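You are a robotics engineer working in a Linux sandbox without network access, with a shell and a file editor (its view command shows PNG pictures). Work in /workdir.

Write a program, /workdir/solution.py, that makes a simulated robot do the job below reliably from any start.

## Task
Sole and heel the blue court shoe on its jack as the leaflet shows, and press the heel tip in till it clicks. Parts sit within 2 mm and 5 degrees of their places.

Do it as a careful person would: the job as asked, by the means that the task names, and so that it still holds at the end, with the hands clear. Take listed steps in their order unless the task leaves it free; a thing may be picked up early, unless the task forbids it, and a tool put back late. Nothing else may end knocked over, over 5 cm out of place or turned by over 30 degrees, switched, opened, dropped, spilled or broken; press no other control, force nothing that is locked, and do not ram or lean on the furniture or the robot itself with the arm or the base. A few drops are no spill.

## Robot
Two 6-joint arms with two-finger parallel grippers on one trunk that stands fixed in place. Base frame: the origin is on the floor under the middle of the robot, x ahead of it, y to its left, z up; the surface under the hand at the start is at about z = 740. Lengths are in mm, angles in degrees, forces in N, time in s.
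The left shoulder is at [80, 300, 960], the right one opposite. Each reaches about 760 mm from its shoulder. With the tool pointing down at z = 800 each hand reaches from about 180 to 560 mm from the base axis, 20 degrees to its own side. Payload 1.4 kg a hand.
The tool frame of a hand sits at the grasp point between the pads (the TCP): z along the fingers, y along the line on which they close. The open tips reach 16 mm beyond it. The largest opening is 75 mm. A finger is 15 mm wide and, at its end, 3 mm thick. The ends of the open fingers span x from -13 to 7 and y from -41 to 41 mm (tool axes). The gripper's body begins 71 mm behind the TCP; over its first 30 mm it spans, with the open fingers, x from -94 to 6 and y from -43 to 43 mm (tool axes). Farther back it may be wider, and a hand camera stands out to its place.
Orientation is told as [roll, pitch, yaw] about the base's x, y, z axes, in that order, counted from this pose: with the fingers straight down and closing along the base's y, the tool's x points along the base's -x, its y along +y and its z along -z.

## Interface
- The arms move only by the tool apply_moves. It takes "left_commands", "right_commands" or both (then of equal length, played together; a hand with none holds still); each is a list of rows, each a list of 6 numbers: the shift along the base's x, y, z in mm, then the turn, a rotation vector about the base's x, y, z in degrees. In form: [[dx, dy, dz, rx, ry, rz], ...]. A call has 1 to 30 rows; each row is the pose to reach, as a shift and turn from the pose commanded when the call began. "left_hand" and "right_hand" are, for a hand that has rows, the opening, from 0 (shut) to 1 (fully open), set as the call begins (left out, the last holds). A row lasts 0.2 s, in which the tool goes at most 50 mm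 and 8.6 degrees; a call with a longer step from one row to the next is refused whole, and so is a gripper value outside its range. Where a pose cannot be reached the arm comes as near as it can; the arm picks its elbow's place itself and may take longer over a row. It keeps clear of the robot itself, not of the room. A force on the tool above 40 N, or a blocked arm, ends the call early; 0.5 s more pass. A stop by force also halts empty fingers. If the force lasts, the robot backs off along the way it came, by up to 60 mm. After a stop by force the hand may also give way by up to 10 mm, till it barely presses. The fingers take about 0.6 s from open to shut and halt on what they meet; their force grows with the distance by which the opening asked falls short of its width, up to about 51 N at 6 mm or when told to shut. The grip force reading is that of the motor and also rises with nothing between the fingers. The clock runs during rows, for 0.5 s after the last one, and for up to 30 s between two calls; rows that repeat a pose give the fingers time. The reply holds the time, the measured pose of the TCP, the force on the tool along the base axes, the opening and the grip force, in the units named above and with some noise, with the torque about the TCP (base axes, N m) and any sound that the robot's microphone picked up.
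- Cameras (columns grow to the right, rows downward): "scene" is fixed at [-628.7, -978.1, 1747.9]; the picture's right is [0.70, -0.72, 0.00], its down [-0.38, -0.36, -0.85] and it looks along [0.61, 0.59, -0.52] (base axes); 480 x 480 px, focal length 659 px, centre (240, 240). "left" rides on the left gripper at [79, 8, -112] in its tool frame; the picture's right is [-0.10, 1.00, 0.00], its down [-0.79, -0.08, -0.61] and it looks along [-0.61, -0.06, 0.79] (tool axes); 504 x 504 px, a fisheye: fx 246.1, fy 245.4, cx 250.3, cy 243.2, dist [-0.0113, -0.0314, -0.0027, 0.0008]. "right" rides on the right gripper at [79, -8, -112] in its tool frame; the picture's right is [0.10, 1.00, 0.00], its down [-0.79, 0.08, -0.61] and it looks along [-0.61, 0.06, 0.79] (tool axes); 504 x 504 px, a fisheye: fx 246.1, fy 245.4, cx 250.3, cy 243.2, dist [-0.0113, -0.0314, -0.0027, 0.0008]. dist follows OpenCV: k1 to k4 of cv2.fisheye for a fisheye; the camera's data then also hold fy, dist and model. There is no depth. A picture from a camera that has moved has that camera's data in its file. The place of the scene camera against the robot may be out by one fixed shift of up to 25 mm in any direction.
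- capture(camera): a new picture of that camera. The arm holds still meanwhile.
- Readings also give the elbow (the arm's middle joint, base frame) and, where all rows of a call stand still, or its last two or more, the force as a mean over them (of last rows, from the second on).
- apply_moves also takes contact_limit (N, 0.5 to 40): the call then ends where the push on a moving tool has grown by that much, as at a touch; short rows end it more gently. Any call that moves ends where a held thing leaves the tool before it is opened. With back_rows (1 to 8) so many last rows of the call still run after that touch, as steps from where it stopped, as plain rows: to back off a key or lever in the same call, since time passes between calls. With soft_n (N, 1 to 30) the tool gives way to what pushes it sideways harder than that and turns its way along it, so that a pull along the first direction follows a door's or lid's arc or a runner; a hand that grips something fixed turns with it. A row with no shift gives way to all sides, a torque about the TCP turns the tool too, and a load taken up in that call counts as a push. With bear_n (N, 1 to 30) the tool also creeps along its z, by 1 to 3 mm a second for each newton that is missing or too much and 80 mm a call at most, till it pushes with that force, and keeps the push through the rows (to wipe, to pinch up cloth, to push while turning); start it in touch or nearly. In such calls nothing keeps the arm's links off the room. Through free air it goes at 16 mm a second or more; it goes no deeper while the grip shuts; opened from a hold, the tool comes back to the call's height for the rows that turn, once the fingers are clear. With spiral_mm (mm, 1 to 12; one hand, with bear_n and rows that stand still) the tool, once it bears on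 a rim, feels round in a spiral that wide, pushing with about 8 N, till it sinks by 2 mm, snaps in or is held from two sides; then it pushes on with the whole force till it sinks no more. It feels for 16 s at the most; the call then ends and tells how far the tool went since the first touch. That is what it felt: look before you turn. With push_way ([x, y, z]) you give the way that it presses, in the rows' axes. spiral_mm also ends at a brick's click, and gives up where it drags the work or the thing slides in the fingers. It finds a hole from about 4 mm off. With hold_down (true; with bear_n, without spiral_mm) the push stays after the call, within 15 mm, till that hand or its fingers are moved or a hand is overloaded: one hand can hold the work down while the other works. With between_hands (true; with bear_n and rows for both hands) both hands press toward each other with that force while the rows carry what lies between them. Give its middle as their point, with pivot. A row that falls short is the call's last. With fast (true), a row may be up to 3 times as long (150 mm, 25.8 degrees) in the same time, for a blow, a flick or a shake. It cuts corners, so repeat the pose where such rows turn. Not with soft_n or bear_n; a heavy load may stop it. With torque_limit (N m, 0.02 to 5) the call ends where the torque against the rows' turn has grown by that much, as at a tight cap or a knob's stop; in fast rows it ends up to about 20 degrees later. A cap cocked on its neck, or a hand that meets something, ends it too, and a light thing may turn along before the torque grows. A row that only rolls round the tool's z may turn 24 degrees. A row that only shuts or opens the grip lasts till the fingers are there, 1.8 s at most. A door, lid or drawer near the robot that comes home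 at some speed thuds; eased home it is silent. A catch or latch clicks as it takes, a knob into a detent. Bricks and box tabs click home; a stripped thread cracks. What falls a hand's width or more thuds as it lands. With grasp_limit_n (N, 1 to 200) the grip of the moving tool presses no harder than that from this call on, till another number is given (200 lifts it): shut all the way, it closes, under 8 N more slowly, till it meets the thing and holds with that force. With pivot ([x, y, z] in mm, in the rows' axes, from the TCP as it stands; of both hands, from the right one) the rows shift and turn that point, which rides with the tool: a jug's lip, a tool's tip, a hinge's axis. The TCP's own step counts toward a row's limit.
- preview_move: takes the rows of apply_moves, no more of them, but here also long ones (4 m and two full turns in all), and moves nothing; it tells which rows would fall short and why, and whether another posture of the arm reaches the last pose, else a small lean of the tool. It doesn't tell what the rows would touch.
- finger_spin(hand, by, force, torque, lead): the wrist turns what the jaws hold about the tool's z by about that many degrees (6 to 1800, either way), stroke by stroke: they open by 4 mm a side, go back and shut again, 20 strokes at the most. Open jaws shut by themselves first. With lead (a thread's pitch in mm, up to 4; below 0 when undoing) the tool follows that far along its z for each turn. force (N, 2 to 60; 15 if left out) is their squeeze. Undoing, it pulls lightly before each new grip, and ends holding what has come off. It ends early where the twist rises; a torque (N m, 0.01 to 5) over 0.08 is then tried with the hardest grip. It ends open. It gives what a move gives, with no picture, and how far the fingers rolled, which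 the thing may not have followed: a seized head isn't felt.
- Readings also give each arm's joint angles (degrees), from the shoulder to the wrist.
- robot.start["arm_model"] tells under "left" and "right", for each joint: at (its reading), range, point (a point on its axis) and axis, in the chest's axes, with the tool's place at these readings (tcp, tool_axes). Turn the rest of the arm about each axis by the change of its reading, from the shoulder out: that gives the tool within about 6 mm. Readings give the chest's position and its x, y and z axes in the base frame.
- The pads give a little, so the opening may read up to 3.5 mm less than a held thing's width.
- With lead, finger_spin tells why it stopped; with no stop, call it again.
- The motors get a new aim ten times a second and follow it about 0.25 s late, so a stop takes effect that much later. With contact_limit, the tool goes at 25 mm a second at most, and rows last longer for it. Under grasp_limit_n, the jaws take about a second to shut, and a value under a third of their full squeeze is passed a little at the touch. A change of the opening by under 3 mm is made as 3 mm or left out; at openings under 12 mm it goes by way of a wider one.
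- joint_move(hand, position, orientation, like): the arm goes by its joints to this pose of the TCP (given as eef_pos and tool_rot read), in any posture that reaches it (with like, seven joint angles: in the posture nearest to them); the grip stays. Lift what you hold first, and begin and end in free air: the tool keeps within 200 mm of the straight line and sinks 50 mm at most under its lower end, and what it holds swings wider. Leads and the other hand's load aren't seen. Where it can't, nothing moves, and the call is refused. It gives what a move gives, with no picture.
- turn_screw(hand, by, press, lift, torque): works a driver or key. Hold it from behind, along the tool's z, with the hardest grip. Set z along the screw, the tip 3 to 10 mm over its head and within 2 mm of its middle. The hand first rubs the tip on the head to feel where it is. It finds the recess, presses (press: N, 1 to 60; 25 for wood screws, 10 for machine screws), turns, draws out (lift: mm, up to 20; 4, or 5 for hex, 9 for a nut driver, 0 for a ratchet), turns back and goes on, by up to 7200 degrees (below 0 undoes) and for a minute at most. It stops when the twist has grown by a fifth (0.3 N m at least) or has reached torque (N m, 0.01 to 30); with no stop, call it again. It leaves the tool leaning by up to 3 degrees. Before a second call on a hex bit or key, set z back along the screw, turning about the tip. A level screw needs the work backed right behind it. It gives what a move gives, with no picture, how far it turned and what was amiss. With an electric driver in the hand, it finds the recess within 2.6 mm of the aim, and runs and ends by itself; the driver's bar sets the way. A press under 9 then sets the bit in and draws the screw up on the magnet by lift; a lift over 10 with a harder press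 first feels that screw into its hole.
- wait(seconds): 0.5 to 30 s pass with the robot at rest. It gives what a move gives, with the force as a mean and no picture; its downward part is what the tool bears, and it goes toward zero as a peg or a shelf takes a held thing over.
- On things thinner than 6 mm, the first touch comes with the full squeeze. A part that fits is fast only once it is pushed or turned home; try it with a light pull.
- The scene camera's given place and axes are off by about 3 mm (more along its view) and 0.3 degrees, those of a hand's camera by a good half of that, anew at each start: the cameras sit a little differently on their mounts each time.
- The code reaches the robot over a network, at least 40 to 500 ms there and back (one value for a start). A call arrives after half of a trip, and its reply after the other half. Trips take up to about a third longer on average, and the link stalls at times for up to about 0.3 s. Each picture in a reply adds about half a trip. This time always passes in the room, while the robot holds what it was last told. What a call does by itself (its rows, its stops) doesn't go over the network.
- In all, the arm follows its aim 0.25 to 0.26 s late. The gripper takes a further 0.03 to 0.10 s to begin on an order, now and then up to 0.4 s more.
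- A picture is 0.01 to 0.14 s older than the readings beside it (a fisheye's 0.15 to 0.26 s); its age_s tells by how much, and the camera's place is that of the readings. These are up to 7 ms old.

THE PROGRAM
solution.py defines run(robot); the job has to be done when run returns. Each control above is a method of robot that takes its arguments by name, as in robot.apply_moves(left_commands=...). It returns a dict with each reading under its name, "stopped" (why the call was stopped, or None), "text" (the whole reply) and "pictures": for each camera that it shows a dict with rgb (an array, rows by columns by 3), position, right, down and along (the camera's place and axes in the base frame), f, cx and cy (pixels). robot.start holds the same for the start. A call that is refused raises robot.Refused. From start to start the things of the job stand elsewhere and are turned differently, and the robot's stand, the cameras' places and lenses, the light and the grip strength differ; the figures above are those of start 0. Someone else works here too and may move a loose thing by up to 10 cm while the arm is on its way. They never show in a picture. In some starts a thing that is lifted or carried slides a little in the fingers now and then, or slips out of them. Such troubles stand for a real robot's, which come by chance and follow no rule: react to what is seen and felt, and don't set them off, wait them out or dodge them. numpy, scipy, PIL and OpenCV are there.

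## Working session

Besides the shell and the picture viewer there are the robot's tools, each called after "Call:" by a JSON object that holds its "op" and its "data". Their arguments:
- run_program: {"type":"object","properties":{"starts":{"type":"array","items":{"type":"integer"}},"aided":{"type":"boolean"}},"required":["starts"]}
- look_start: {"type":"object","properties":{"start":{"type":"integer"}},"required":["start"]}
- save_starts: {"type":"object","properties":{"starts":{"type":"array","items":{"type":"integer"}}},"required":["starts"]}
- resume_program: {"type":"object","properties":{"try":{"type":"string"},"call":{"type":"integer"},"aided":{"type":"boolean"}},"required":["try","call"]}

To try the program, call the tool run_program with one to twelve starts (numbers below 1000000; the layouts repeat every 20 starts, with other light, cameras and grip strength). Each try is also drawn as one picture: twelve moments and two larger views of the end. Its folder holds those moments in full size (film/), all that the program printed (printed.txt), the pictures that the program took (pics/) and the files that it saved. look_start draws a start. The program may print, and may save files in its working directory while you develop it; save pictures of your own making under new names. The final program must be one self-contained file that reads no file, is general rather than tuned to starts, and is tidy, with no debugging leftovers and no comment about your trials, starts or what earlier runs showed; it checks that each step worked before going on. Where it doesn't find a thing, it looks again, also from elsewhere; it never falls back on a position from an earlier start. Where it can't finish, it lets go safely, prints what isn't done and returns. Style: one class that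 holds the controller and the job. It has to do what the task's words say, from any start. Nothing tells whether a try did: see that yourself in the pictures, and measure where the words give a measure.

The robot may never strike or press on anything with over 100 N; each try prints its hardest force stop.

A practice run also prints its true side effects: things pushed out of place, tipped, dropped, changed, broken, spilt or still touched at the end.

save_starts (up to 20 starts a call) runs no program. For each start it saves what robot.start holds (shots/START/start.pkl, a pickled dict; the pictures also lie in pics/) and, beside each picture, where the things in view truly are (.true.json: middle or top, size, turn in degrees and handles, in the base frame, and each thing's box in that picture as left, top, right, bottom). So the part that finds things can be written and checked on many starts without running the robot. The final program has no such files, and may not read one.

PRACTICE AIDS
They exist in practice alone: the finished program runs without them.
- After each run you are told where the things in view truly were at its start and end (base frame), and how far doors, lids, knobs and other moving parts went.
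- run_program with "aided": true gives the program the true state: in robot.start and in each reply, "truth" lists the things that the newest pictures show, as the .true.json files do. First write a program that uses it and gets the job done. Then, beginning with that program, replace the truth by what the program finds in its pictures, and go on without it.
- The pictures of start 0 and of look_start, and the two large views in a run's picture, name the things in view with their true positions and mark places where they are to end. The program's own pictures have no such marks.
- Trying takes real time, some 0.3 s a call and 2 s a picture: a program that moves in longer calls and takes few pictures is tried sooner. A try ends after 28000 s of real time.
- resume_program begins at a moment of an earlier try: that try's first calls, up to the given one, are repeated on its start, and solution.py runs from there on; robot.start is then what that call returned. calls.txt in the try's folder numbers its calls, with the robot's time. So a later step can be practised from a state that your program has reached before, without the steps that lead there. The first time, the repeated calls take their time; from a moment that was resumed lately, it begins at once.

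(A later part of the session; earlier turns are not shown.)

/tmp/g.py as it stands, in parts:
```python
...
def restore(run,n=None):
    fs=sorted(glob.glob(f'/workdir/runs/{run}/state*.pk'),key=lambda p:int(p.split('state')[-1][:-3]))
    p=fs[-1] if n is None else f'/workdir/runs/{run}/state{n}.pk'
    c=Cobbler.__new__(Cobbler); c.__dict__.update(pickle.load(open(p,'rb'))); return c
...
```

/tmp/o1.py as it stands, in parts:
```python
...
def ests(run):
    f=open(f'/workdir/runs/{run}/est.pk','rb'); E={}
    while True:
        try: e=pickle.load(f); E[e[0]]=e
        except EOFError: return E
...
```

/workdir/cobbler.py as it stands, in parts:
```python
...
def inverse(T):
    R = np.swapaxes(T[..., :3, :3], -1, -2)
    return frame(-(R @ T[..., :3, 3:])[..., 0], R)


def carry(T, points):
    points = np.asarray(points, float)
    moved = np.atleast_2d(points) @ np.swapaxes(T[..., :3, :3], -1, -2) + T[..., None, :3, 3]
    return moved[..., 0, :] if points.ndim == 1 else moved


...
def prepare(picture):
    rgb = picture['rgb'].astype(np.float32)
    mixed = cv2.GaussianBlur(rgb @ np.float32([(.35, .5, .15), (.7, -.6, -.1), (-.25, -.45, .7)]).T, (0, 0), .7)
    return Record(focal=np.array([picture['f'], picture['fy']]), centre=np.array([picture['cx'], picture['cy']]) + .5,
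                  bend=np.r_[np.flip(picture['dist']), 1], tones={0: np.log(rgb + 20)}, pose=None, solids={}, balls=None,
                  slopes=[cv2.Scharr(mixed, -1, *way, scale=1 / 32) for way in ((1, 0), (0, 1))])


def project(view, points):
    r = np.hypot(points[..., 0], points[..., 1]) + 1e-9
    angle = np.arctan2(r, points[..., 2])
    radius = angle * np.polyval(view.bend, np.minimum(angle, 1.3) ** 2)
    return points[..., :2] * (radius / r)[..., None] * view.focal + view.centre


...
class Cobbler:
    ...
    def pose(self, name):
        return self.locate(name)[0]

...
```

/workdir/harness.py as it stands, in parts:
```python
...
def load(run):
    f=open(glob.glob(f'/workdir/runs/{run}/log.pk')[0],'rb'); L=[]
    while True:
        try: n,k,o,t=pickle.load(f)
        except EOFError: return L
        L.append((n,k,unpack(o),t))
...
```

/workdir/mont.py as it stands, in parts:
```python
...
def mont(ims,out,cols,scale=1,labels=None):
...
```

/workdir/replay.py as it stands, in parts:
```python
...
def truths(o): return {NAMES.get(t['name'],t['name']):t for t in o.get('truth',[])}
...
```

Call:
{"op": "run_program", "data": {"starts": [20,21,22,23,24,28,31,34,36,38,35,29], "aided": true}}

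```text
start 20: the program ran to its end; ended at 74 s after 42 calls; force stops 0; side effects: none; picture: runs/013_start20/film.png
truly, at the start (base frame, mm): steel shank middle [457.0, 172.0, 779.0], turned 178.0 degrees; leather sole middle [415.0, 94.0, 782.0], turned 178.0 degrees; cork filler middle [347.0, -144.0, 759.0], turned -177.0 degrees; rubber tread middle [477.0, -137.0, 760.0], turned -177.0 degrees; block heel middle [493.0, -225.0, 764.0], turned -177.0 degrees; heel plate middle [419.0, -228.0, 759.0], turned -177.0 degrees; heel tip middle [321.0, -311.0, 750.0], turned -155.0 degrees; white strap end middle [347.0, -354.0, 746.0], turned -90.0 degrees; white strap middle [435.0, -355.0, 744.0]; tagged party shoe middle [390.0, 400.0, 760.0], turned -2.0 degrees; parts board middle [417.0, -180.0, 752.0], turned -87.0 degrees; black strap middle [435.0, -414.0, 743.0]; black strap end middle [324.0, -414.0, 746.0], turned -90.0 degrees; white strap end middle [523.0, -354.0, 746.0], turned -90.0 degrees; sole rest middle [416.0, 120.0, 770.0], turned 178.0 degrees; black strap end middle [546.0, -414.0, 746.0], turned -90.0 degrees
truly, at the end (base frame, mm): steel shank middle [457.0, 172.0, 779.0], turned 178.0 degrees; leather sole middle [415.0, 94.0, 782.0], turned 178.0 degrees; cork filler middle [347.0, -144.0, 759.0], turned -177.0 degrees; rubber tread middle [477.0, -137.0, 760.0], turned -177.0 degrees; block heel middle [493.0, -225.0, 764.0], turned -177.0 degrees; heel plate middle [419.0, -228.0, 759.0], turned -177.0 degrees; heel tip middle [321.0, -311.0, 750.0], turned -155.0 degrees; white strap end middle [347.0, -354.0, 746.0], turned -90.0 degrees; parts board middle [417.0, -180.0, 752.0], turned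 -87.0 degrees; white strap middle [435.0, -355.0, 744.0]; black strap end middle [324.0, -414.0, 746.0], turned -90.0 degrees; black strap middle [435.0, -414.0, 743.0]; white strap end middle [523.0, -354.0, 746.0], turned -90.0 degrees; tagged party shoe middle [390.0, 400.0, 760.0], turned -2.0 degrees; unsoled court shoe middle [425.0, -29.0, 830.0], turned -180.0 degrees; black strap end middle [546.0, -414.0, 746.0], turned -90.0 degrees
truly, parts that move: pink shoe box right lid wing turns from 90 (shut) to 0 (open) degrees: 0 at the start, 0 to 0 on the way, 0 at the end; pink shoe box right inner wall turns from 90 (shut) to 0 (open) degrees: 0 at the start, 0 to 0 on the way, 0 at the end; pink shoe box right back ear turns from 90 (shut) to 0 (open) degrees: 0 at the start, 0 to 0 on the way, 0 at the end; pink shoe box right wall top turns from 90 (shut) to 0 (open) degrees: 0 at the start, 0 to 0 on the way, 0 at the end

start 21: the program ran to its end; ended at 67 s after 42 calls; force stops 0; side effects: none; picture: runs/013_start21/film.png
truly, at the start (base frame, mm): steel shank middle [412.0, 174.0, 779.0], turned 177.0 degrees; leather sole middle [369.0, 97.0, 782.0], turned 177.0 degrees; cork filler middle [301.0, -170.0, 759.0], turned 175.0 degrees; rubber tread middle [431.0, -180.0, 760.0], turned 175.0 degrees; block heel middle [435.0, -269.0, 764.0], turned 175.0 degrees; heel plate middle [361.0, -263.0, 759.0], turned 175.0 degrees; heel tip middle [248.0, -245.0, 755.0], turned -47.0 degrees; white strap middle [385.0, -355.0, 744.0]; white strap end middle [473.0, -354.0, 746.0], turned -90.0 degrees; parts board middle [366.0, -215.0, 752.0], turned -95.0 degrees; tagged party shoe middle [340.0, 400.0, 760.0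], turned -2.0 degrees; white strap end middle [297.0, -354.0, 746.0], turned -90.0 degrees; black strap middle [385.0, -414.0, 743.0]; black strap end middle [496.0, -414.0, 746.0], turned -90.0 degrees; black strap end middle [274.0, -414.0, 746.0], turned -90.0 degrees; sole rest middle [370.0, 122.0, 770.0], turned 177.0 degrees
truly, at the end (base frame, mm): steel shank middle [412.0, 174.0, 779.0], turned 177.0 degrees; leather sole middle [369.0, 97.0, 782.0], turned 177.0 degrees; cork filler middle [301.0, -170.0, 759.0], turned 175.0 degrees; rubber tread middle [431.0, -180.0, 760.0], turned 175.0 degrees; block heel middle [435.0, -269.0, 764.0], turned 175.0 degrees; heel plate middle [361.0, -263.0, 759.0], turned 175.0 degrees; heel tip middle [248.0, -245.0, 755.0], turned -47.0 degrees; parts board middle [366.0, -215.0, 752.0], turned -95.0 degrees; white strap end middle [297.0, -354.0, 746.0], turned -90.0 degrees; unsoled court shoe middle [375.0, -29.0, 830.0], turned -180.0 degrees; white strap middle [385.0, -355.0, 744.0]; tagged party shoe middle [340.0, 400.0, 760.0], turned -2.0 degrees; black strap end middle [274.0, -414.0, 746.0], turned -90.0 degrees; black strap middle [385.0, -414.0, 743.0]; sole rest middle [370.0, 122.0, 770.0], turned 177.0 degrees; white strap end middle [473.0, -354.0, 746.0], turned -90.0 degrees
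truly, parts that move: pink shoe box right lid wing turns from 90 (shut) to 0 (open) degrees: 0 at the start, 0 to 0 on the way, 0 at the end; pink shoe box right back ear turns from 90 (shut) to 0 (open) degrees: 0 at the start, 0 to 0 on the way, 0 at the end; pink shoe box right inner wall turns from 90 (shut) to 0 (open) degrees: 0 at the start, 0 to 0 on the way, 0 at the end; pink shoe box right wall top turns from 90 (shut) to 0 (open) degrees: 0 at the start, 0 to 0 on the way, 0 at the end

start 22: the program ran to its end; ended at 81 s after 48 calls; force stops 0; side effects: none; picture: runs/013_start22/film.png
truly, at the start (base frame, mm): steel shank middle [500.0, 305.0, 779.0], turned -177.0 degrees; leather sole middle [464.0, 224.0, 782.0], turned -177.0 degrees; cork filler middle [389.0, -41.0, 759.0], turned 179.0 degrees; rubber tread middle [519.0, -42.0, 760.0], turned 179.0 degrees; block heel middle [571.0, -199.0, 756.0], turned 7.0 degrees; heel plate middle [455.0, -129.0, 759.0], turned 179.0 degrees; heel tip middle [326.0, -113.0, 748.0], turned 78.0 degrees; black strap end middle [374.0, -314.0, 746.0], turned -90.0 degrees; white strap end middle [397.0, -254.0, 746.0], turned -90.0 degrees; sole rest middle [463.0, 250.0, 770.0], turned -177.0 degrees; black strap middle [485.0, -314.0, 743.0]; white strap middle [485.0, -255.0, 744.0]; cork sandal sole middle [485.0, -419.0, 760.0], turned 0.0 degrees; white strap end middle [573.0, -254.0, 746.0], turned -90.0 degrees; black strap end middle [596.0, -314.0, 746.0], turned -90.0 degrees; tagged party shoe middle [440.0, 500.0, 760.0], turned -2.0 degrees
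truly, at the end (base frame, mm): steel shank middle [500.0, 305.0, 779.0], turned -177.0 degrees; leather sole middle [464.0, 224.0, 782.0], turned -177.0 degrees; cork filler middle [389.0, -41.0, 759.0], turned 179.0 degrees; rubber tread middle [519.0, -42.0, 760.0], turned 179.0 degrees; block heel middle [571.0, -199.0, 756.0], turned 7.0 degrees; heel plate middle [455.0, -129.0, 759.0], turned 179.0 degrees; heel tip middle [326.0, -113.0, 748.0], turned 78.0 degrees; white strap end middle [573.0, -254.0, 746.0], turned -90.0 degrees; white strap middle [485.0, -255.0, 744.0]; black strap end middle [596.0, -314.0, 746.0], turned -90.0 degrees; black strap middle [485.0, -314.0, 743.0]; parts board middle [457.0, -81.0, 752.0], turned -91.0 degrees; white strap end middle [397.0, -254.0, 746.0], turned -90.0 degrees; black strap end middle [374.0, -314.0, 746.0], turned -90.0 degrees; cork sandal sole middle [485.0, -419.0, 760.0], turned 0.0 degrees; sole rest middle [463.0, 250.0, 770.0], turned -177.0 degrees
truly, parts that move: pink shoe box right inner wall turns from 90 (shut) to 0 (open) degrees: 0 at the start, 0 to 0 on the way, 0 at the end; pink shoe box right outer wall turns from 90 (shut) to 0 (open) degrees: 0 at the start, 0 to 0 on the way, 0 at the end; pink shoe box right lid wing turns from 90 (shut) to 0 (open) degrees: 0 at the start, 0 to 0 on the way, 0 at the end; pink shoe box right wall top turns from 90 (shut) to 0 (open) degrees: 0 at the start, 0 to 0 on the way, 0 at the end; pink shoe box right back ear turns from 90 (shut) to 0 (open) degrees: 0 at the start, 0 to 0 on the way, 0 at the end

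start 23: the program ran to its end; ended at 93 s after 48 calls; force stops 0; side effects: none; picture: runs/013_start23/film.png
truly, at the start (base frame, mm): steel shank middle [444.0, 133.0, 779.0], turned -176.0 degrees; leather sole middle [411.0, 52.0, 782.0], turned -176.0 degrees; cork filler middle [341.0, -178.0, 759.0], turned 177.0 degrees; rubber tread middle [471.0, -185.0, 760.0], turned 177.0 degrees; block heel middle [483.0, -356.0, 756.0], turned -128.0 degrees; heel plate middle [404.0, -269.0, 759.0], turned 177.0 degrees; heel tip middle [350.0, -267.0, 757.0], turned 152.0 degrees; tagged party shoe middle [390.0, 350.0, 760.0], turned -2.0 degrees; parts board middle [407.0, -221.0, 752.0], turned -93.0 degrees; white strap end middle [347.0, -404.0, 746.0], turned -90.0 degrees; white strap middle [435.0, -405.0, 744.0]; black strap middle [435.0, -464.0, 743.0]; pink shoe box right lid wing middle [399.0, 464.0, 741.0], turned to 0.0 degrees (shut 90.0, open 0.0); black strap end middle [324.0, -464.0, 746.0], turned -90.0 degrees; unsoled court shoe middle [425.0, -79.0, 830.0], turned -180.0 degrees; pink shoe box right back ear middle [297.0, 449.0, 741.0], turned to 0.0 degrees (shut 90.0, open 0.0)
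truly, at the end (base frame, mm): steel shank middle [444.0, 133.0, 779.0], turned -176.0 degrees; leather sole middle [411.0, 52.0, 782.0], turned -176.0 degrees; cork filler middle [341.0, -178.0, 759.0], turned 177.0 degrees; rubber tread middle [471.0, -185.0, 760.0], turned 177.0 degrees; block heel middle [483.0, -356.0, 756.0], turned -128.0 degrees; heel plate middle [404.0, -269.0, 759.0], turned 177.0 degrees; heel tip middle [350.0, -267.0, 757.0], turned 152.0 degrees; white strap end middle [523.0, -404.0, 746.0], turned -90.0 degrees; white strap middle [435.0, -405.0, 744.0]; black strap end middle [546.0, -464.0, 746.0], turned -90.0 degrees; black strap middle [435.0, -464.0, 743.0]; white strap end middle [347.0, -404.0, 746.0], turned -90.0 degrees; cork sandal sole middle [435.0, -569.0, 760.0], turned 0.0 degrees; black strap end middle [324.0, -464.0, 746.0], turned -90.0 degrees; parts board middle [407.0, -221.0, 752.0], turned -93.0 degrees; tagged party shoe middle [390.0, 350.0, 760.0], turned -2.0 degrees
truly, parts that move: pink shoe box right lid wing turns from 90 (shut) to 0 (open) degrees: 0 at the start, 0 to 0 on the way, 0 at the end; pink shoe box right back ear turns from 90 (shut) to 0 (open) degrees: 0 at the start, 0 to 0 on the way, 0 at the end; pink shoe box right inner wall turns from 90 (shut) to 0 (open) degrees: 0 at the start, 0 to 0 on the way, 0 at the end; pink shoe box right wall top turns from 90 (shut) to 0 (open) degrees: 0 at the start, 0 to 0 on the way, 0 at the end; pink shoe box right outer wall turns from 90 (shut) to 0 (open) degrees: 0 at the start, 0 to 0 on the way, 0 at the end

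start 24: the program ran to its end; ended at 87 s after 48 calls; force stops 0; side effects: none; picture: runs/013_start24/film.png
truly, at the start (base frame, mm): steel shank middle [542.0, 294.0, 779.0], turned -179.0 degrees; leather sole middle [504.0, 215.0, 782.0], turned -179.0 degrees; cork filler middle [454.0, -49.0, 759.0], turned -179.0 degrees; rubber tread middle [584.0, -47.0, 760.0], turned -179.0 degrees; block heel middle [399.0, -215.0, 756.0], turned -2.0 degrees; heel plate middle [523.0, -136.0, 759.0], turned -179.0 degrees; heel tip middle [557.0, -231.0, 748.0], turned -108.0 degrees; black strap end middle [424.0, -314.0, 746.0], turned -90.0 degrees; white strap end middle [447.0, -254.0, 746.0], turned -90.0 degrees; sole rest middle [504.0, 240.0, 770.0], turned -179.0 degrees; black strap middle [535.0, -314.0, 743.0]; white strap middle [535.0, -255.0, 744.0]; cork sandal sole middle [535.0, -419.0, 760.0], turned 0.0 degrees; tagged party shoe middle [490.0, 500.0, 760.0], turned -2.0 degrees; white strap end middle [623.0, -254.0, 746.0], turned -89.0 degrees; unsoled court shoe middle [525.0, 71.0, 830.0], turned -180.0 degrees
truly, at the end (base frame, mm): steel shank middle [542.0, 294.0, 779.0], turned -179.0 degrees; leather sole middle [504.0, 215.0, 782.0], turned -179.0 degrees; cork filler middle [454.0, -49.0, 759.0], turned -179.0 degrees; rubber tread middle [584.0, -47.0, 760.0], turned -179.0 degrees; block heel middle [399.0, -215.0, 756.0], turned -2.0 degrees; heel plate middle [523.0, -136.0, 759.0], turned -179.0 degrees; heel tip middle [557.0, -231.0, 748.0], turned -108.0 degrees; white strap end middle [447.0, -254.0, 746.0], turned -90.0 degrees; black strap end middle [424.0, -314.0, 746.0], turned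 -90.0 degrees; white strap middle [535.0, -255.0, 744.0]; black strap middle [535.0, -314.0, 743.0]; parts board middle [523.0, -88.0, 752.0], turned -89.0 degrees; white strap end middle [623.0, -254.0, 746.0], turned -89.0 degrees; cork sandal sole middle [535.0, -419.0, 760.0], turned 0.0 degrees; black strap end middle [646.0, -314.0, 746.0], turned -90.0 degrees; sole rest middle [504.0, 240.0, 770.0], turned -179.0 degrees
truly, parts that move: pink shoe box right inner wall turns from 90 (shut) to 0 (open) degrees: 0 at the start, 0 to 0 on the way, 0 at the end; pink shoe box right back ear turns from 90 (shut) to 0 (open) degrees: 0 at the start, 0 to 0 on the way, 0 at the end; pink shoe box right wall top turns from 90 (shut) to 0 (open) degrees: 0 at the start, 0 to 0 on the way, 0 at the end; pink shoe box right outer wall turns from 90 (shut) to 0 (open) degrees: 0 at the start, 0 to 0 on the way, 0 at the end

start 28: the program ran to its end; ended at 104 s after 49 calls; force stops 0; side effects: none; picture: runs/013_start28/film.png
truly, at the start (base frame, mm): steel shank middle [448.0, 190.0, 779.0], turned -179.0 degrees; leather sole middle [410.0, 111.0, 782.0], turned -179.0 degrees; cork filler middle [357.0, -148.0, 759.0], turned 180.0 degrees; rubber tread middle [487.0, -148.0, 760.0], turned 180.0 degrees; block heel middle [448.0, -319.0, 756.0], turned 97.0 degrees; heel plate middle [424.0, -236.0, 759.0], turned 180.0 degrees; heel tip middle [362.0, -310.0, 750.0], turned 6.0 degrees; white strap middle [435.0, -355.0, 744.0]; white strap end middle [347.0, -354.0, 746.0], turned -90.0 degrees; tagged party shoe middle [390.0, 400.0, 760.0], turned -2.0 degrees; parts board middle [425.0, -188.0, 752.0], turned -90.0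 degrees; black strap middle [435.0, -414.0, 743.0]; white strap end middle [523.0, -354.0, 746.0], turned -90.0 degrees; black strap end middle [324.0, -414.0, 746.0], turned -90.0 degrees; sole rest middle [410.0, 136.0, 770.0], turned -179.0 degrees; cork sandal sole middle [435.0, -519.0, 760.0], turned 0.0 degrees
truly, at the end (base frame, mm): steel shank middle [448.0, 190.0, 779.0], turned -179.0 degrees; leather sole middle [410.0, 111.0, 782.0], turned -179.0 degrees; cork filler middle [357.0, -148.0, 759.0], turned 180.0 degrees; rubber tread middle [487.0, -148.0, 760.0], turned 180.0 degrees; block heel middle [448.0, -319.0, 756.0], turned 97.0 degrees; heel plate middle [424.0, -236.0, 759.0], turned 180.0 degrees; heel tip middle [362.0, -310.0, 750.0], turned 6.0 degrees; white strap middle [435.0, -355.0, 744.0]; white strap end middle [523.0, -354.0, 746.0], turned -90.0 degrees; black strap middle [435.0, -414.0, 743.0]; black strap end middle [546.0, -414.0, 746.0], turned -90.0 degrees; white strap end middle [347.0, -354.0, 746.0], turned -90.0 degrees; black strap end middle [324.0, -414.0, 746.0], turned -90.0 degrees; cork sandal sole middle [435.0, -519.0, 760.0], turned 0.0 degrees; parts board middle [425.0, -188.0, 752.0], turned -90.0 degrees; tagged party shoe middle [390.0, 400.0, 760.0], turned -2.0 degrees
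truly, parts that move: pink shoe box right inner wall turns from 90 (shut) to 0 (open) degrees: 0 at the start, 0 to 0 on the way, 0 at the end; pink shoe box right back ear turns from 90 (shut) to 0 (open) degrees: 0 at the start, 0 to 0 on the way, 0 at the end; pink shoe box right wall top turns from 90 (shut) to 0 (open) degrees: 0 at the start, 0 to 0 on the way, 0 at the end; pink shoe box right lid wing turns from 90 (shut) to 0 (open) degrees: 0 at the start, 0 to 0 on the way, 0 at the end

start 31: the program ran to its end; ended at 93 s after 48 calls; force stops 0; side effects: none; picture: runs/013_start31/film.png
truly, at the start (base frame, mm): steel shank middle [512.0, 260.0, 779.0], turned -180.0 degrees; leather sole middle [473.0, 181.0, 782.0], turned -180.0 degrees; cork filler middle [396.0, -93.0, 759.0], turned 180.0 degrees; rubber tread middle [526.0, -94.0, 760.0], turned 180.0 degrees; block heel middle [534.0, -232.0, 761.0], turned 143.0 degrees; heel plate middle [462.0, -182.0, 759.0], turned 180.0 degrees; heel tip middle [393.0, -228.0, 749.0], turned 19.0 degrees; white strap end middle [397.0, -304.0, 746.0], turned -90.0 degrees; black strap end middle [374.0, -364.0, 746.0], turned -90.0 degrees; white strap middle [485.0, -305.0, 744.0]; black strap middle [485.0, -364.0, 743.0]; sole rest middle [472.0, 207.0, 770.0], turned -180.0 degrees; tagged party shoe middle [440.0, 450.0, 760.0], turned -2.0 degrees; white strap end middle [573.0, -304.0, 746.0], turned -90.0 degrees; parts board middle [463.0, -134.0, 752.0], turned -90.0 degrees; cork sandal sole middle [485.0, -469.0, 760.0], turned 0.0 degrees
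truly, at the end (base frame, mm): steel shank middle [512.0, 260.0, 779.0], turned -180.0 degrees; leather sole middle [473.0, 181.0, 782.0], turned -180.0 degrees; cork filler middle [396.0, -93.0, 759.0], turned 180.0 degrees; rubber tread middle [526.0, -94.0, 760.0], turned 180.0 degrees; block heel middle [534.0, -232.0, 761.0], turned 143.0 degrees; heel plate middle [462.0, -182.0, 759.0], turned 180.0 degrees; heel tip middle [393.0, -228.0, 749.0], turned 19.0 degrees; white strap end middle [573.0, -304.0, 746.0], turned -90.0 degrees; white strap middle [485.0, -305.0, 744.0]; black strap middle [485.0, -364.0, 743.0]; black strap end middle [596.0, -364.0, 746.0], turned -90.0 degrees; white strap end middle [397.0, -304.0, 746.0], turned -90.0 degrees; parts board middle [463.0, -134.0, 752.0], turned -90.0 degrees; black strap end middle [374.0, -364.0, 746.0], turned -90.0 degrees; cork sandal sole middle [485.0, -469.0, 760.0], turned 0.0 degrees; pattern card middle [714.0, -470.0, 860.0], turned -90.0 degrees
truly, parts that move: pink shoe box right inner wall turns from 90 (shut) to 0 (open) degrees: 0 at the start, 0 to 0 on the way, 0 at the end; pink shoe box right back ear turns from 90 (shut) to 0 (open) degrees: 0 at the start, 0 to 0 on the way, 0 at the end

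start 34: the program ran to its end; ended at 84 s after 48 calls; force stops 0; side effects: none; picture: runs/013_start34/film.png
truly, at the start (base frame, mm): steel shank middle [443.0, 331.0, 779.0], turned -171.0 degrees; leather sole middle [416.0, 248.0, 782.0], turned -171.0 degrees; cork filler middle [355.0, 21.0, 759.0], turned 178.0 degrees; rubber tread middle [484.0, 16.0, 760.0], turned 178.0 degrees; block heel middle [435.0, -158.0, 756.0], turned 84.0 degrees; heel plate middle [419.0, -70.0, 759.0], turned 178.0 degrees; heel tip middle [360.0, -107.0, 750.0], turned 121.0 degrees; sole rest middle [412.0, 273.0, 770.0], turned -171.0 degrees; cork sandal sole middle [435.0, -369.0, 760.0], turned 0.0 degrees; black strap middle [435.0, -264.0, 743.0]; black strap end middle [324.0, -264.0, 746.0], turned -90.0 degrees; white strap middle [435.0, -205.0, 744.0]; white strap end middle [347.0, -204.0, 746.0], turned -90.0 degrees; unsoled court shoe middle [425.0, 121.0, 830.0], turned -180.0 degrees; black strap end middle [546.0, -264.0, 746.0], turned -90.0 degrees; white strap end middle [523.0, -204.0, 746.0], turned -90.0 degrees
truly, at the end (base frame, mm): steel shank middle [443.0, 331.0, 779.0], turned -171.0 degrees; leather sole middle [416.0, 248.0, 782.0], turned -171.0 degrees; cork filler middle [355.0, 21.0, 759.0], turned 178.0 degrees; rubber tread middle [484.0, 16.0, 760.0], turned 178.0 degrees; block heel middle [435.0, -158.0, 756.0], turned 84.0 degrees; heel plate middle [419.0, -70.0, 759.0], turned 178.0 degrees; heel tip middle [360.0, -107.0, 750.0], turned 121.0 degrees; white strap middle [435.0, -205.0, 744.0]; black strap middle [435.0, -264.0, 743.0]; white strap end middle [523.0, -204.0, 746.0],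 turned -90.0 degrees; white strap end middle [347.0, -204.0, 746.0], turned -90.0 degrees; black strap end middle [324.0, -264.0, 746.0], turned -90.0 degrees; cork sandal sole middle [435.0, -369.0, 760.0], turned 0.0 degrees; parts board middle [421.0, -22.0, 752.0], turned -92.0 degrees; sole rest middle [412.0, 273.0, 770.0], turned -171.0 degrees; unsoled court shoe middle [425.0, 121.0, 830.0], turned -180.0 degrees
truly, parts that move: pink shoe box right inner wall turns from 90 (shut) to 0 (open) degrees: 0 at the start, 0 to 0 on the way, 0 at the end

start 36: the program ran to its end; ended at 106 s after 48 calls; force stops 0; side effects: none; picture: runs/013_start36/film.png
truly, at the start (base frame, mm): steel shank middle [454.0, 225.0, 779.0], turned 178.0 degrees; leather sole middle [412.0, 147.0, 782.0], turned 178.0 degrees; cork filler middle [357.0, -98.0, 759.0], turned -180.0 degrees; rubber tread middle [487.0, -98.0, 760.0], turned -180.0 degrees; block heel middle [500.0, -243.0, 760.0], turned 137.0 degrees; heel plate middle [424.0, -186.0, 759.0], turned -180.0 degrees; heel tip middle [390.0, -241.0, 748.0], turned 4.0 degrees; white strap middle [435.0, -305.0, 744.0]; white strap end middle [347.0, -304.0, 746.0], turned -90.0 degrees; black strap middle [435.0, -364.0, 743.0]; black strap end middle [324.0, -364.0, 746.0], turned -90.0 degrees; white strap end middle [523.0, -304.0, 746.0], turned -90.0 degrees; sole rest middle [413.0, 172.0, 770.0], turned 178.0 degrees; tagged party shoe middle [390.0, 450.0, 760.0], turned -2.0 degrees; black strap end middle [546.0, -364.0, 746.0], turned -90.0 degrees; parts board middle [425.0, -138.0, 752.0], turned -90.0 degrees
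truly, at the end (base frame, mm): steel shank middle [454.0, 225.0, 779.0], turned 178.0 degrees; leather sole middle [412.0, 147.0, 782.0], turned 178.0 degrees; cork filler middle [357.0, -98.0, 759.0], turned -180.0 degrees; rubber tread middle [487.0, -98.0, 760.0], turned -180.0 degrees; block heel middle [500.0, -243.0, 760.0], turned 137.0 degrees; heel plate middle [424.0, -186.0, 759.0], turned -180.0 degrees; heel tip middle [390.0, -241.0, 748.0], turned 4.0 degrees; white strap end middle [523.0, -304.0, 746.0], turned -90.0 degrees; white strap middle [435.0, -305.0, 744.0]; black strap end middle [546.0, -364.0, 746.0], turned -90.0 degrees; black strap middle [435.0, -364.0, 743.0]; white strap end middle [347.0, -304.0, 746.0], turned -90.0 degrees; parts board middle [425.0, -138.0, 752.0], turned -90.0 degrees; cork sandal sole middle [435.0, -469.0, 760.0], turned 0.0 degrees; black strap end middle [324.0, -364.0, 746.0], turned -90.0 degrees; pattern card middle [664.0, -470.0, 860.0], turned -90.0 degrees
truly, parts that move: pink shoe box right inner wall turns from 90 (shut) to 0 (open) degrees: 0 at the start, 0 to 0 on the way, 0 at the end; pink shoe box right lid wing turns from 90 (shut) to 0 (open) degrees: 0 at the start, 0 to 0 on the way, 0 at the end; pink shoe box right back ear turns from 90 (shut) to 0 (open) degrees: 0 at the start, 0 to 0 on the way, 0 at the end; pink shoe box right outer wall turns from 90 (shut) to 0 (open) degrees: 0 at the start, 0 to 0 on the way, 0 at the end; pink shoe box right wall top turns from 90 (shut) to 0 (open) degrees: 0 at the start, 0 to 0 on the way, 0 at the end

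start 38: the program ran to its end; ended at 107 s after 48 calls; force stops 0; side effects: none; picture: runs/013_start38/film.png
truly, at the start (base frame, mm): steel shank middle [554.0, 200.0, 779.0], turned -178.0 degrees; leather sole middle [517.0, 120.0, 782.0], turned -178.0 degrees; cork filler middle [448.0, -134.0, 759.0], turned -178.0 degrees; rubber tread middle [578.0, -130.0, 760.0], turned -178.0 degrees; block heel middle [606.0, -294.0, 756.0], turned 66.0 degrees; heel plate middle [518.0, -220.0, 759.0], turned -178.0 degrees; heel tip middle [446.0, -331.0, 748.0], turned -91.0 degrees; white strap end middle [476.0, -352.0, 746.0], turned -91.0 degrees; black strap end middle [424.0, -414.0, 746.0], turned -90.0 degrees; tagged party shoe middle [490.0, 400.0, 760.0], turned -2.0 degrees; pink shoe box right inner wall middle [298.0, 426.0, 741.0], turned to 0.0 degrees (shut 90.0, open 0.0); white strap middle [564.0, -354.0, 744.0]; parts board middle [517.0, -172.0, 752.0], turned -88.0 degrees; black strap middle [535.0, -414.0, 743.0]; sole rest middle [516.0, 145.0, 770.0], turned -178.0 degrees; pink shoe box right wall top middle [298.0, 460.0, 741.0], turned to 0.0 degrees (shut 90.0, open 0.0)
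truly, at the end (base frame, mm): steel shank middle [554.0, 200.0, 779.0], turned -178.0 degrees; leather sole middle [517.0, 120.0, 782.0], turned -178.0 degrees; cork filler middle [448.0, -134.0, 759.0], turned -178.0 degrees; rubber tread middle [578.0, -130.0, 760.0], turned -178.0 degrees; block heel middle [606.0, -294.0, 756.0], turned 66.0 degrees; heel plate middle [518.0, -220.0, 759.0], turned -178.0 degrees; heel tip middle [446.0, -331.0, 748.0], turned -91.0 degrees; white strap middle [564.0, -354.0, 744.0]; white strap end middle [652.0, -355.0, 746.0], turned -91.0 degrees; black strap end middle [646.0, -414.0, 746.0], turned -90.0 degrees; black strap middle [535.0, -414.0, 743.0]; white strap end middle [476.0, -352.0, 746.0], turned -91.0 degrees; cork sandal sole middle [535.0, -519.0, 760.0], turned 0.0 degrees; black strap end middle [424.0, -414.0, 746.0], turned -90.0 degrees; parts board middle [517.0, -172.0, 752.0], turned -88.0 degrees; pattern card middle [764.0, -520.0, 860.0], turned -90.0 degrees
truly, parts that move: pink shoe box right inner wall turns from 90 (shut) to 0 (open) degrees: 0 at the start, 0 to 0 on the way, 0 at the end; pink shoe box right wall top turns from 90 (shut) to 0 (open) degrees: 0 at the start, 0 to 0 on the way, 0 at the end; pink shoe box right lid wing turns from 90 (shut) to 0 (open) degrees: 0 at the start, 0 to 0 on the way, 0 at the end; pink shoe box right outer wall turns from 90 (shut) to 0 (open) degrees: 0 at the start, 0 to 0 on the way, 0 at the end; pink shoe box right back ear turns from 90 (shut) to 0 (open) degrees: 0 at the start, 0 to 0 on the way, 0 at the end; pink shoe box right front ear turns from 90 (shut) to 0 (open) degrees: -0 at the start, -0 to -0 on the way, -0 at the end

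start 35: the program ran to its end; ended at 94 s after 42 calls; force stops 0; side effects: none; picture: runs/013_start35/film.png
truly, at the start (base frame, mm): steel shank middle [515.0, 323.0, 779.0], turned 180.0 degrees; leather sole middle [475.0, 245.0, 782.0], turned 180.0 degrees; cork filler middle [384.0, 14.0, 759.0], turned -179.0 degrees; rubber tread middle [514.0, 17.0, 760.0], turned -179.0 degrees; block heel middle [528.0, -71.0, 764.0], turned -179.0 degrees; heel plate middle [453.0, -72.0, 759.0], turned -179.0 degrees; heel tip middle [462.0, -154.0, 748.0], turned 99.0 degrees; black strap end middle [374.0, -264.0, 746.0], turned -90.0 degrees; sole rest middle [475.0, 270.0, 770.0], turned -180.0 degrees; white strap end middle [397.0, -204.0, 746.0], turned -90.0 degrees; black strap middle [485.0, -264.0, 743.0]; cork sandal sole middle [485.0, -369.0, 760.0], turned 0.0 degrees; white strap middle [485.0, -205.0, 744.0]; unsoled court shoe middle [475.0, 121.0, 830.0], turned -180.0 degrees; white strap end middle [573.0, -204.0, 746.0], turned -90.0 degrees; black strap end middle [596.0, -264.0, 746.0], turned -90.0 degrees
truly, at the end (base frame, mm): steel shank middle [515.0, 323.0, 779.0], turned 180.0 degrees; leather sole middle [475.0, 245.0, 782.0], turned 180.0 degrees; cork filler middle [384.0, 14.0, 759.0], turned -179.0 degrees; rubber tread middle [514.0, 17.0, 760.0], turned -179.0 degrees; block heel middle [528.0, -71.0, 764.0], turned -179.0 degrees; heel plate middle [453.0, -72.0, 759.0], turned -179.0 degrees; heel tip middle [462.0, -154.0, 748.0], turned 99.0 degrees; parts board middle [453.0, -24.0, 752.0], turned -89.0 degrees; white strap end middle [397.0, -204.0, 746.0], turned -90.0 degrees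; white strap middle [485.0, -205.0, 744.0]; black strap middle [485.0, -264.0, 743.0]; black strap end middle [374.0, -264.0, 746.0], turned -90.0 degrees; white strap end middle [573.0, -204.0, 746.0], turned -90.0 degrees; black strap end middle [596.0, -264.0, 746.0], turned -90.0 degrees; unsoled court shoe middle [475.0, 121.0, 830.0], turned -180.0 degrees; sole rest middle [475.0, 270.0, 770.0], turned -180.0 degrees

start 29: the program ran to its end; ended at 86 s after 48 calls; force stops 0; side effects: none; picture: runs/013_start29/film.png
truly, at the start (base frame, mm): steel shank middle [459.0, 324.0, 779.0], turned -178.0 degrees; leather sole middle [423.0, 244.0, 782.0], turned -178.0 degrees; cork filler middle [357.0, 2.0, 759.0], turned -180.0 degrees; rubber tread middle [487.0, 2.0, 760.0], turned -180.0 degrees; block heel middle [367.0, -151.0, 756.0], turned -99.0 degrees; heel plate middle [424.0, -86.0, 759.0], turned -180.0 degrees; heel tip middle [325.0, -61.0, 757.0], turned 8.0 degrees; sole rest middle [422.0, 269.0, 770.0], turned -178.0 degrees; cork sandal sole middle [435.0, -369.0, 760.0], turned 0.0 degrees; black strap middle [435.0, -264.0, 743.0]; black strap end middle [324.0, -264.0, 746.0], turned -90.0 degrees; white strap middle [435.0, -205.0, 744.0]; white strap end middle [347.0, -204.0, 746.0], turned -90.0 degrees; unsoled court shoe middle [425.0, 121.0, 830.0], turned -180.0 degrees; black strap end middle [546.0, -264.0, 746.0], turned -90.0 degrees; white strap end middle [523.0, -204.0, 746.0], turned -90.0 degrees
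truly, at the end (base frame, mm): steel shank middle [459.0, 324.0, 779.0], turned -178.0 degrees; leather sole middle [423.0, 244.0, 782.0], turned -178.0 degrees; cork filler middle [357.0, 2.0, 759.0], turned -180.0 degrees; rubber tread middle [487.0, 2.0, 760.0], turned -180.0 degrees; block heel middle [367.0, -151.0, 756.0], turned -99.0 degrees; heel plate middle [424.0, -86.0, 759.0], turned -180.0 degrees; heel tip middle [325.0, -61.0, 757.0], turned 8.0 degrees; white strap end middle [347.0, -204.0, 746.0], turned -90.0 degrees; white strap middle [435.0, -205.0, 744.0]; black strap middle [435.0, -264.0, 743.0]; black strap end middle [324.0, -264.0, 746.0], turned -90.0 degrees; white strap end middle [523.0, -204.0, 746.0], turned -90.0 degrees; parts board middle [425.0, -38.0, 752.0], turned -90.0 degrees; cork sandal sole middle [435.0, -369.0, 760.0], turned 0.0 degrees; sole rest middle [422.0, 269.0, 770.0], turned -178.0 degrees; unsoled court shoe middle [425.0, 121.0, 830.0], turned -180.0 degrees
truly, parts that move: pink shoe box right inner wall turns from 90 (shut) to 0 (open) degrees: 0 at the start, 0 to 0 on the way, 0 at the end; pink shoe box right back ear turns from 90 (shut) to 0 (open) degrees: 0 at the start, 0 to 0 on the way, 0 at the end
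```

```bash
cd /workdir
cp /tmp/o1.py devview.py; cp /tmp/g.py devstate.py; sed -i '/^if __name__/,$d' devview.py devstate.py
cat > /tmp/o2.py <<'E'
import sys; sys.path.insert(0,'/workdir')
from devview import *
from devstate import restore
D={}; ims=[]; lab=[]
for s in (20,21,22,23,24,28,29,31,34,35,36,38):
    run=f'013_start{s}'; L=load(run); E=ests(run); T={}
    for l in L: T.update(truths(l[2]))
    c=restore(run); off=(carry(c.pose('cork'),MESH['cork'].middle)-T['cork']['centre'])*[1,1,0]
    p=T['tip']['centre']+off; print(s,[k for k in PARTS+['holder'] if k not in c.poses],T['tip']['centre'],T['tip']['tilt'],T['tip']['yaw'],'heel',T['heel']['tilt'],off)
    k=0
    for n,l in enumerate(L):
        if l[0]=='capture' and l[3]=='tip':
            pic=l[2]['pictures']['right']; v=prepare(pic); v.pose=E[n][2]; u=project(v,carry(inverse(v.pose),p))
            A=np.array([[-1.5,0,75+1.5*u[0]],[0,-1.5,75+1.5*u[1]]]); ims.append(cv2.warpAffine((255*(pic['rgb']/255.)**.55).astype(np.uint8),A,(150,150),flags=cv2.INTER_CUBIC)); lab.append(s if k==0 else ''); k+=1
    while k<5: ims.append(np.zeros((150,150,3),np.uint8)); lab.append(''); k+=1
mont(ims,'v/a.png',10,1,lab)
E
python3 /tmp/o2.py
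```

```text
20 [] [321.0, -311.0, 750.0] 180 -155.0 heel 0 [-6.31 -2.66 -0.  ]
21 [] [248.0, -245.0, 755.0] 59 -47.0 heel 0 [-1.22 -0.43 -0.  ]
22 [] [326.0, -113.0, 748.0] 44 78.0 heel 0 [-4.36  1.75 -0.  ]
23 ['tip'] [350.0, -267.0, 757.0] 35 152.0 heel 0 [-5.41  7.08 -0.  ]
24 [] [557.0, -231.0, 748.0] 34 -108.0 heel 0 [10.67  3.69 -0.  ]
28 [] [362.0, -310.0, 750.0] 180 6.0 heel 0 [10.16 -1.71 -0.  ]
29 ['tip'] [325.0, -61.0, 757.0] 36 8.0 heel 0 [ 5.65  0.3  -0.  ]
31 [] [393.0, -228.0, 749.0] 26 19.0 heel 10 [ 2.06 -1.15 -0.  ]
34 [] [360.0, -107.0, 750.0] 12 121.0 heel 0 [-6.    3.75 -0.  ]
35 [] [462.0, -154.0, 748.0] 34 99.0 heel 0 [12.86 -2.53 -0.  ]
36 [] [390.0, -241.0, 748.0] 34 4.0 heel 9 [-8.31 -3.98 -0.  ]
38 [] [446.0, -331.0, 748.0] 34 -91.0 heel 0 [-2.32  3.52  0.  ]
```

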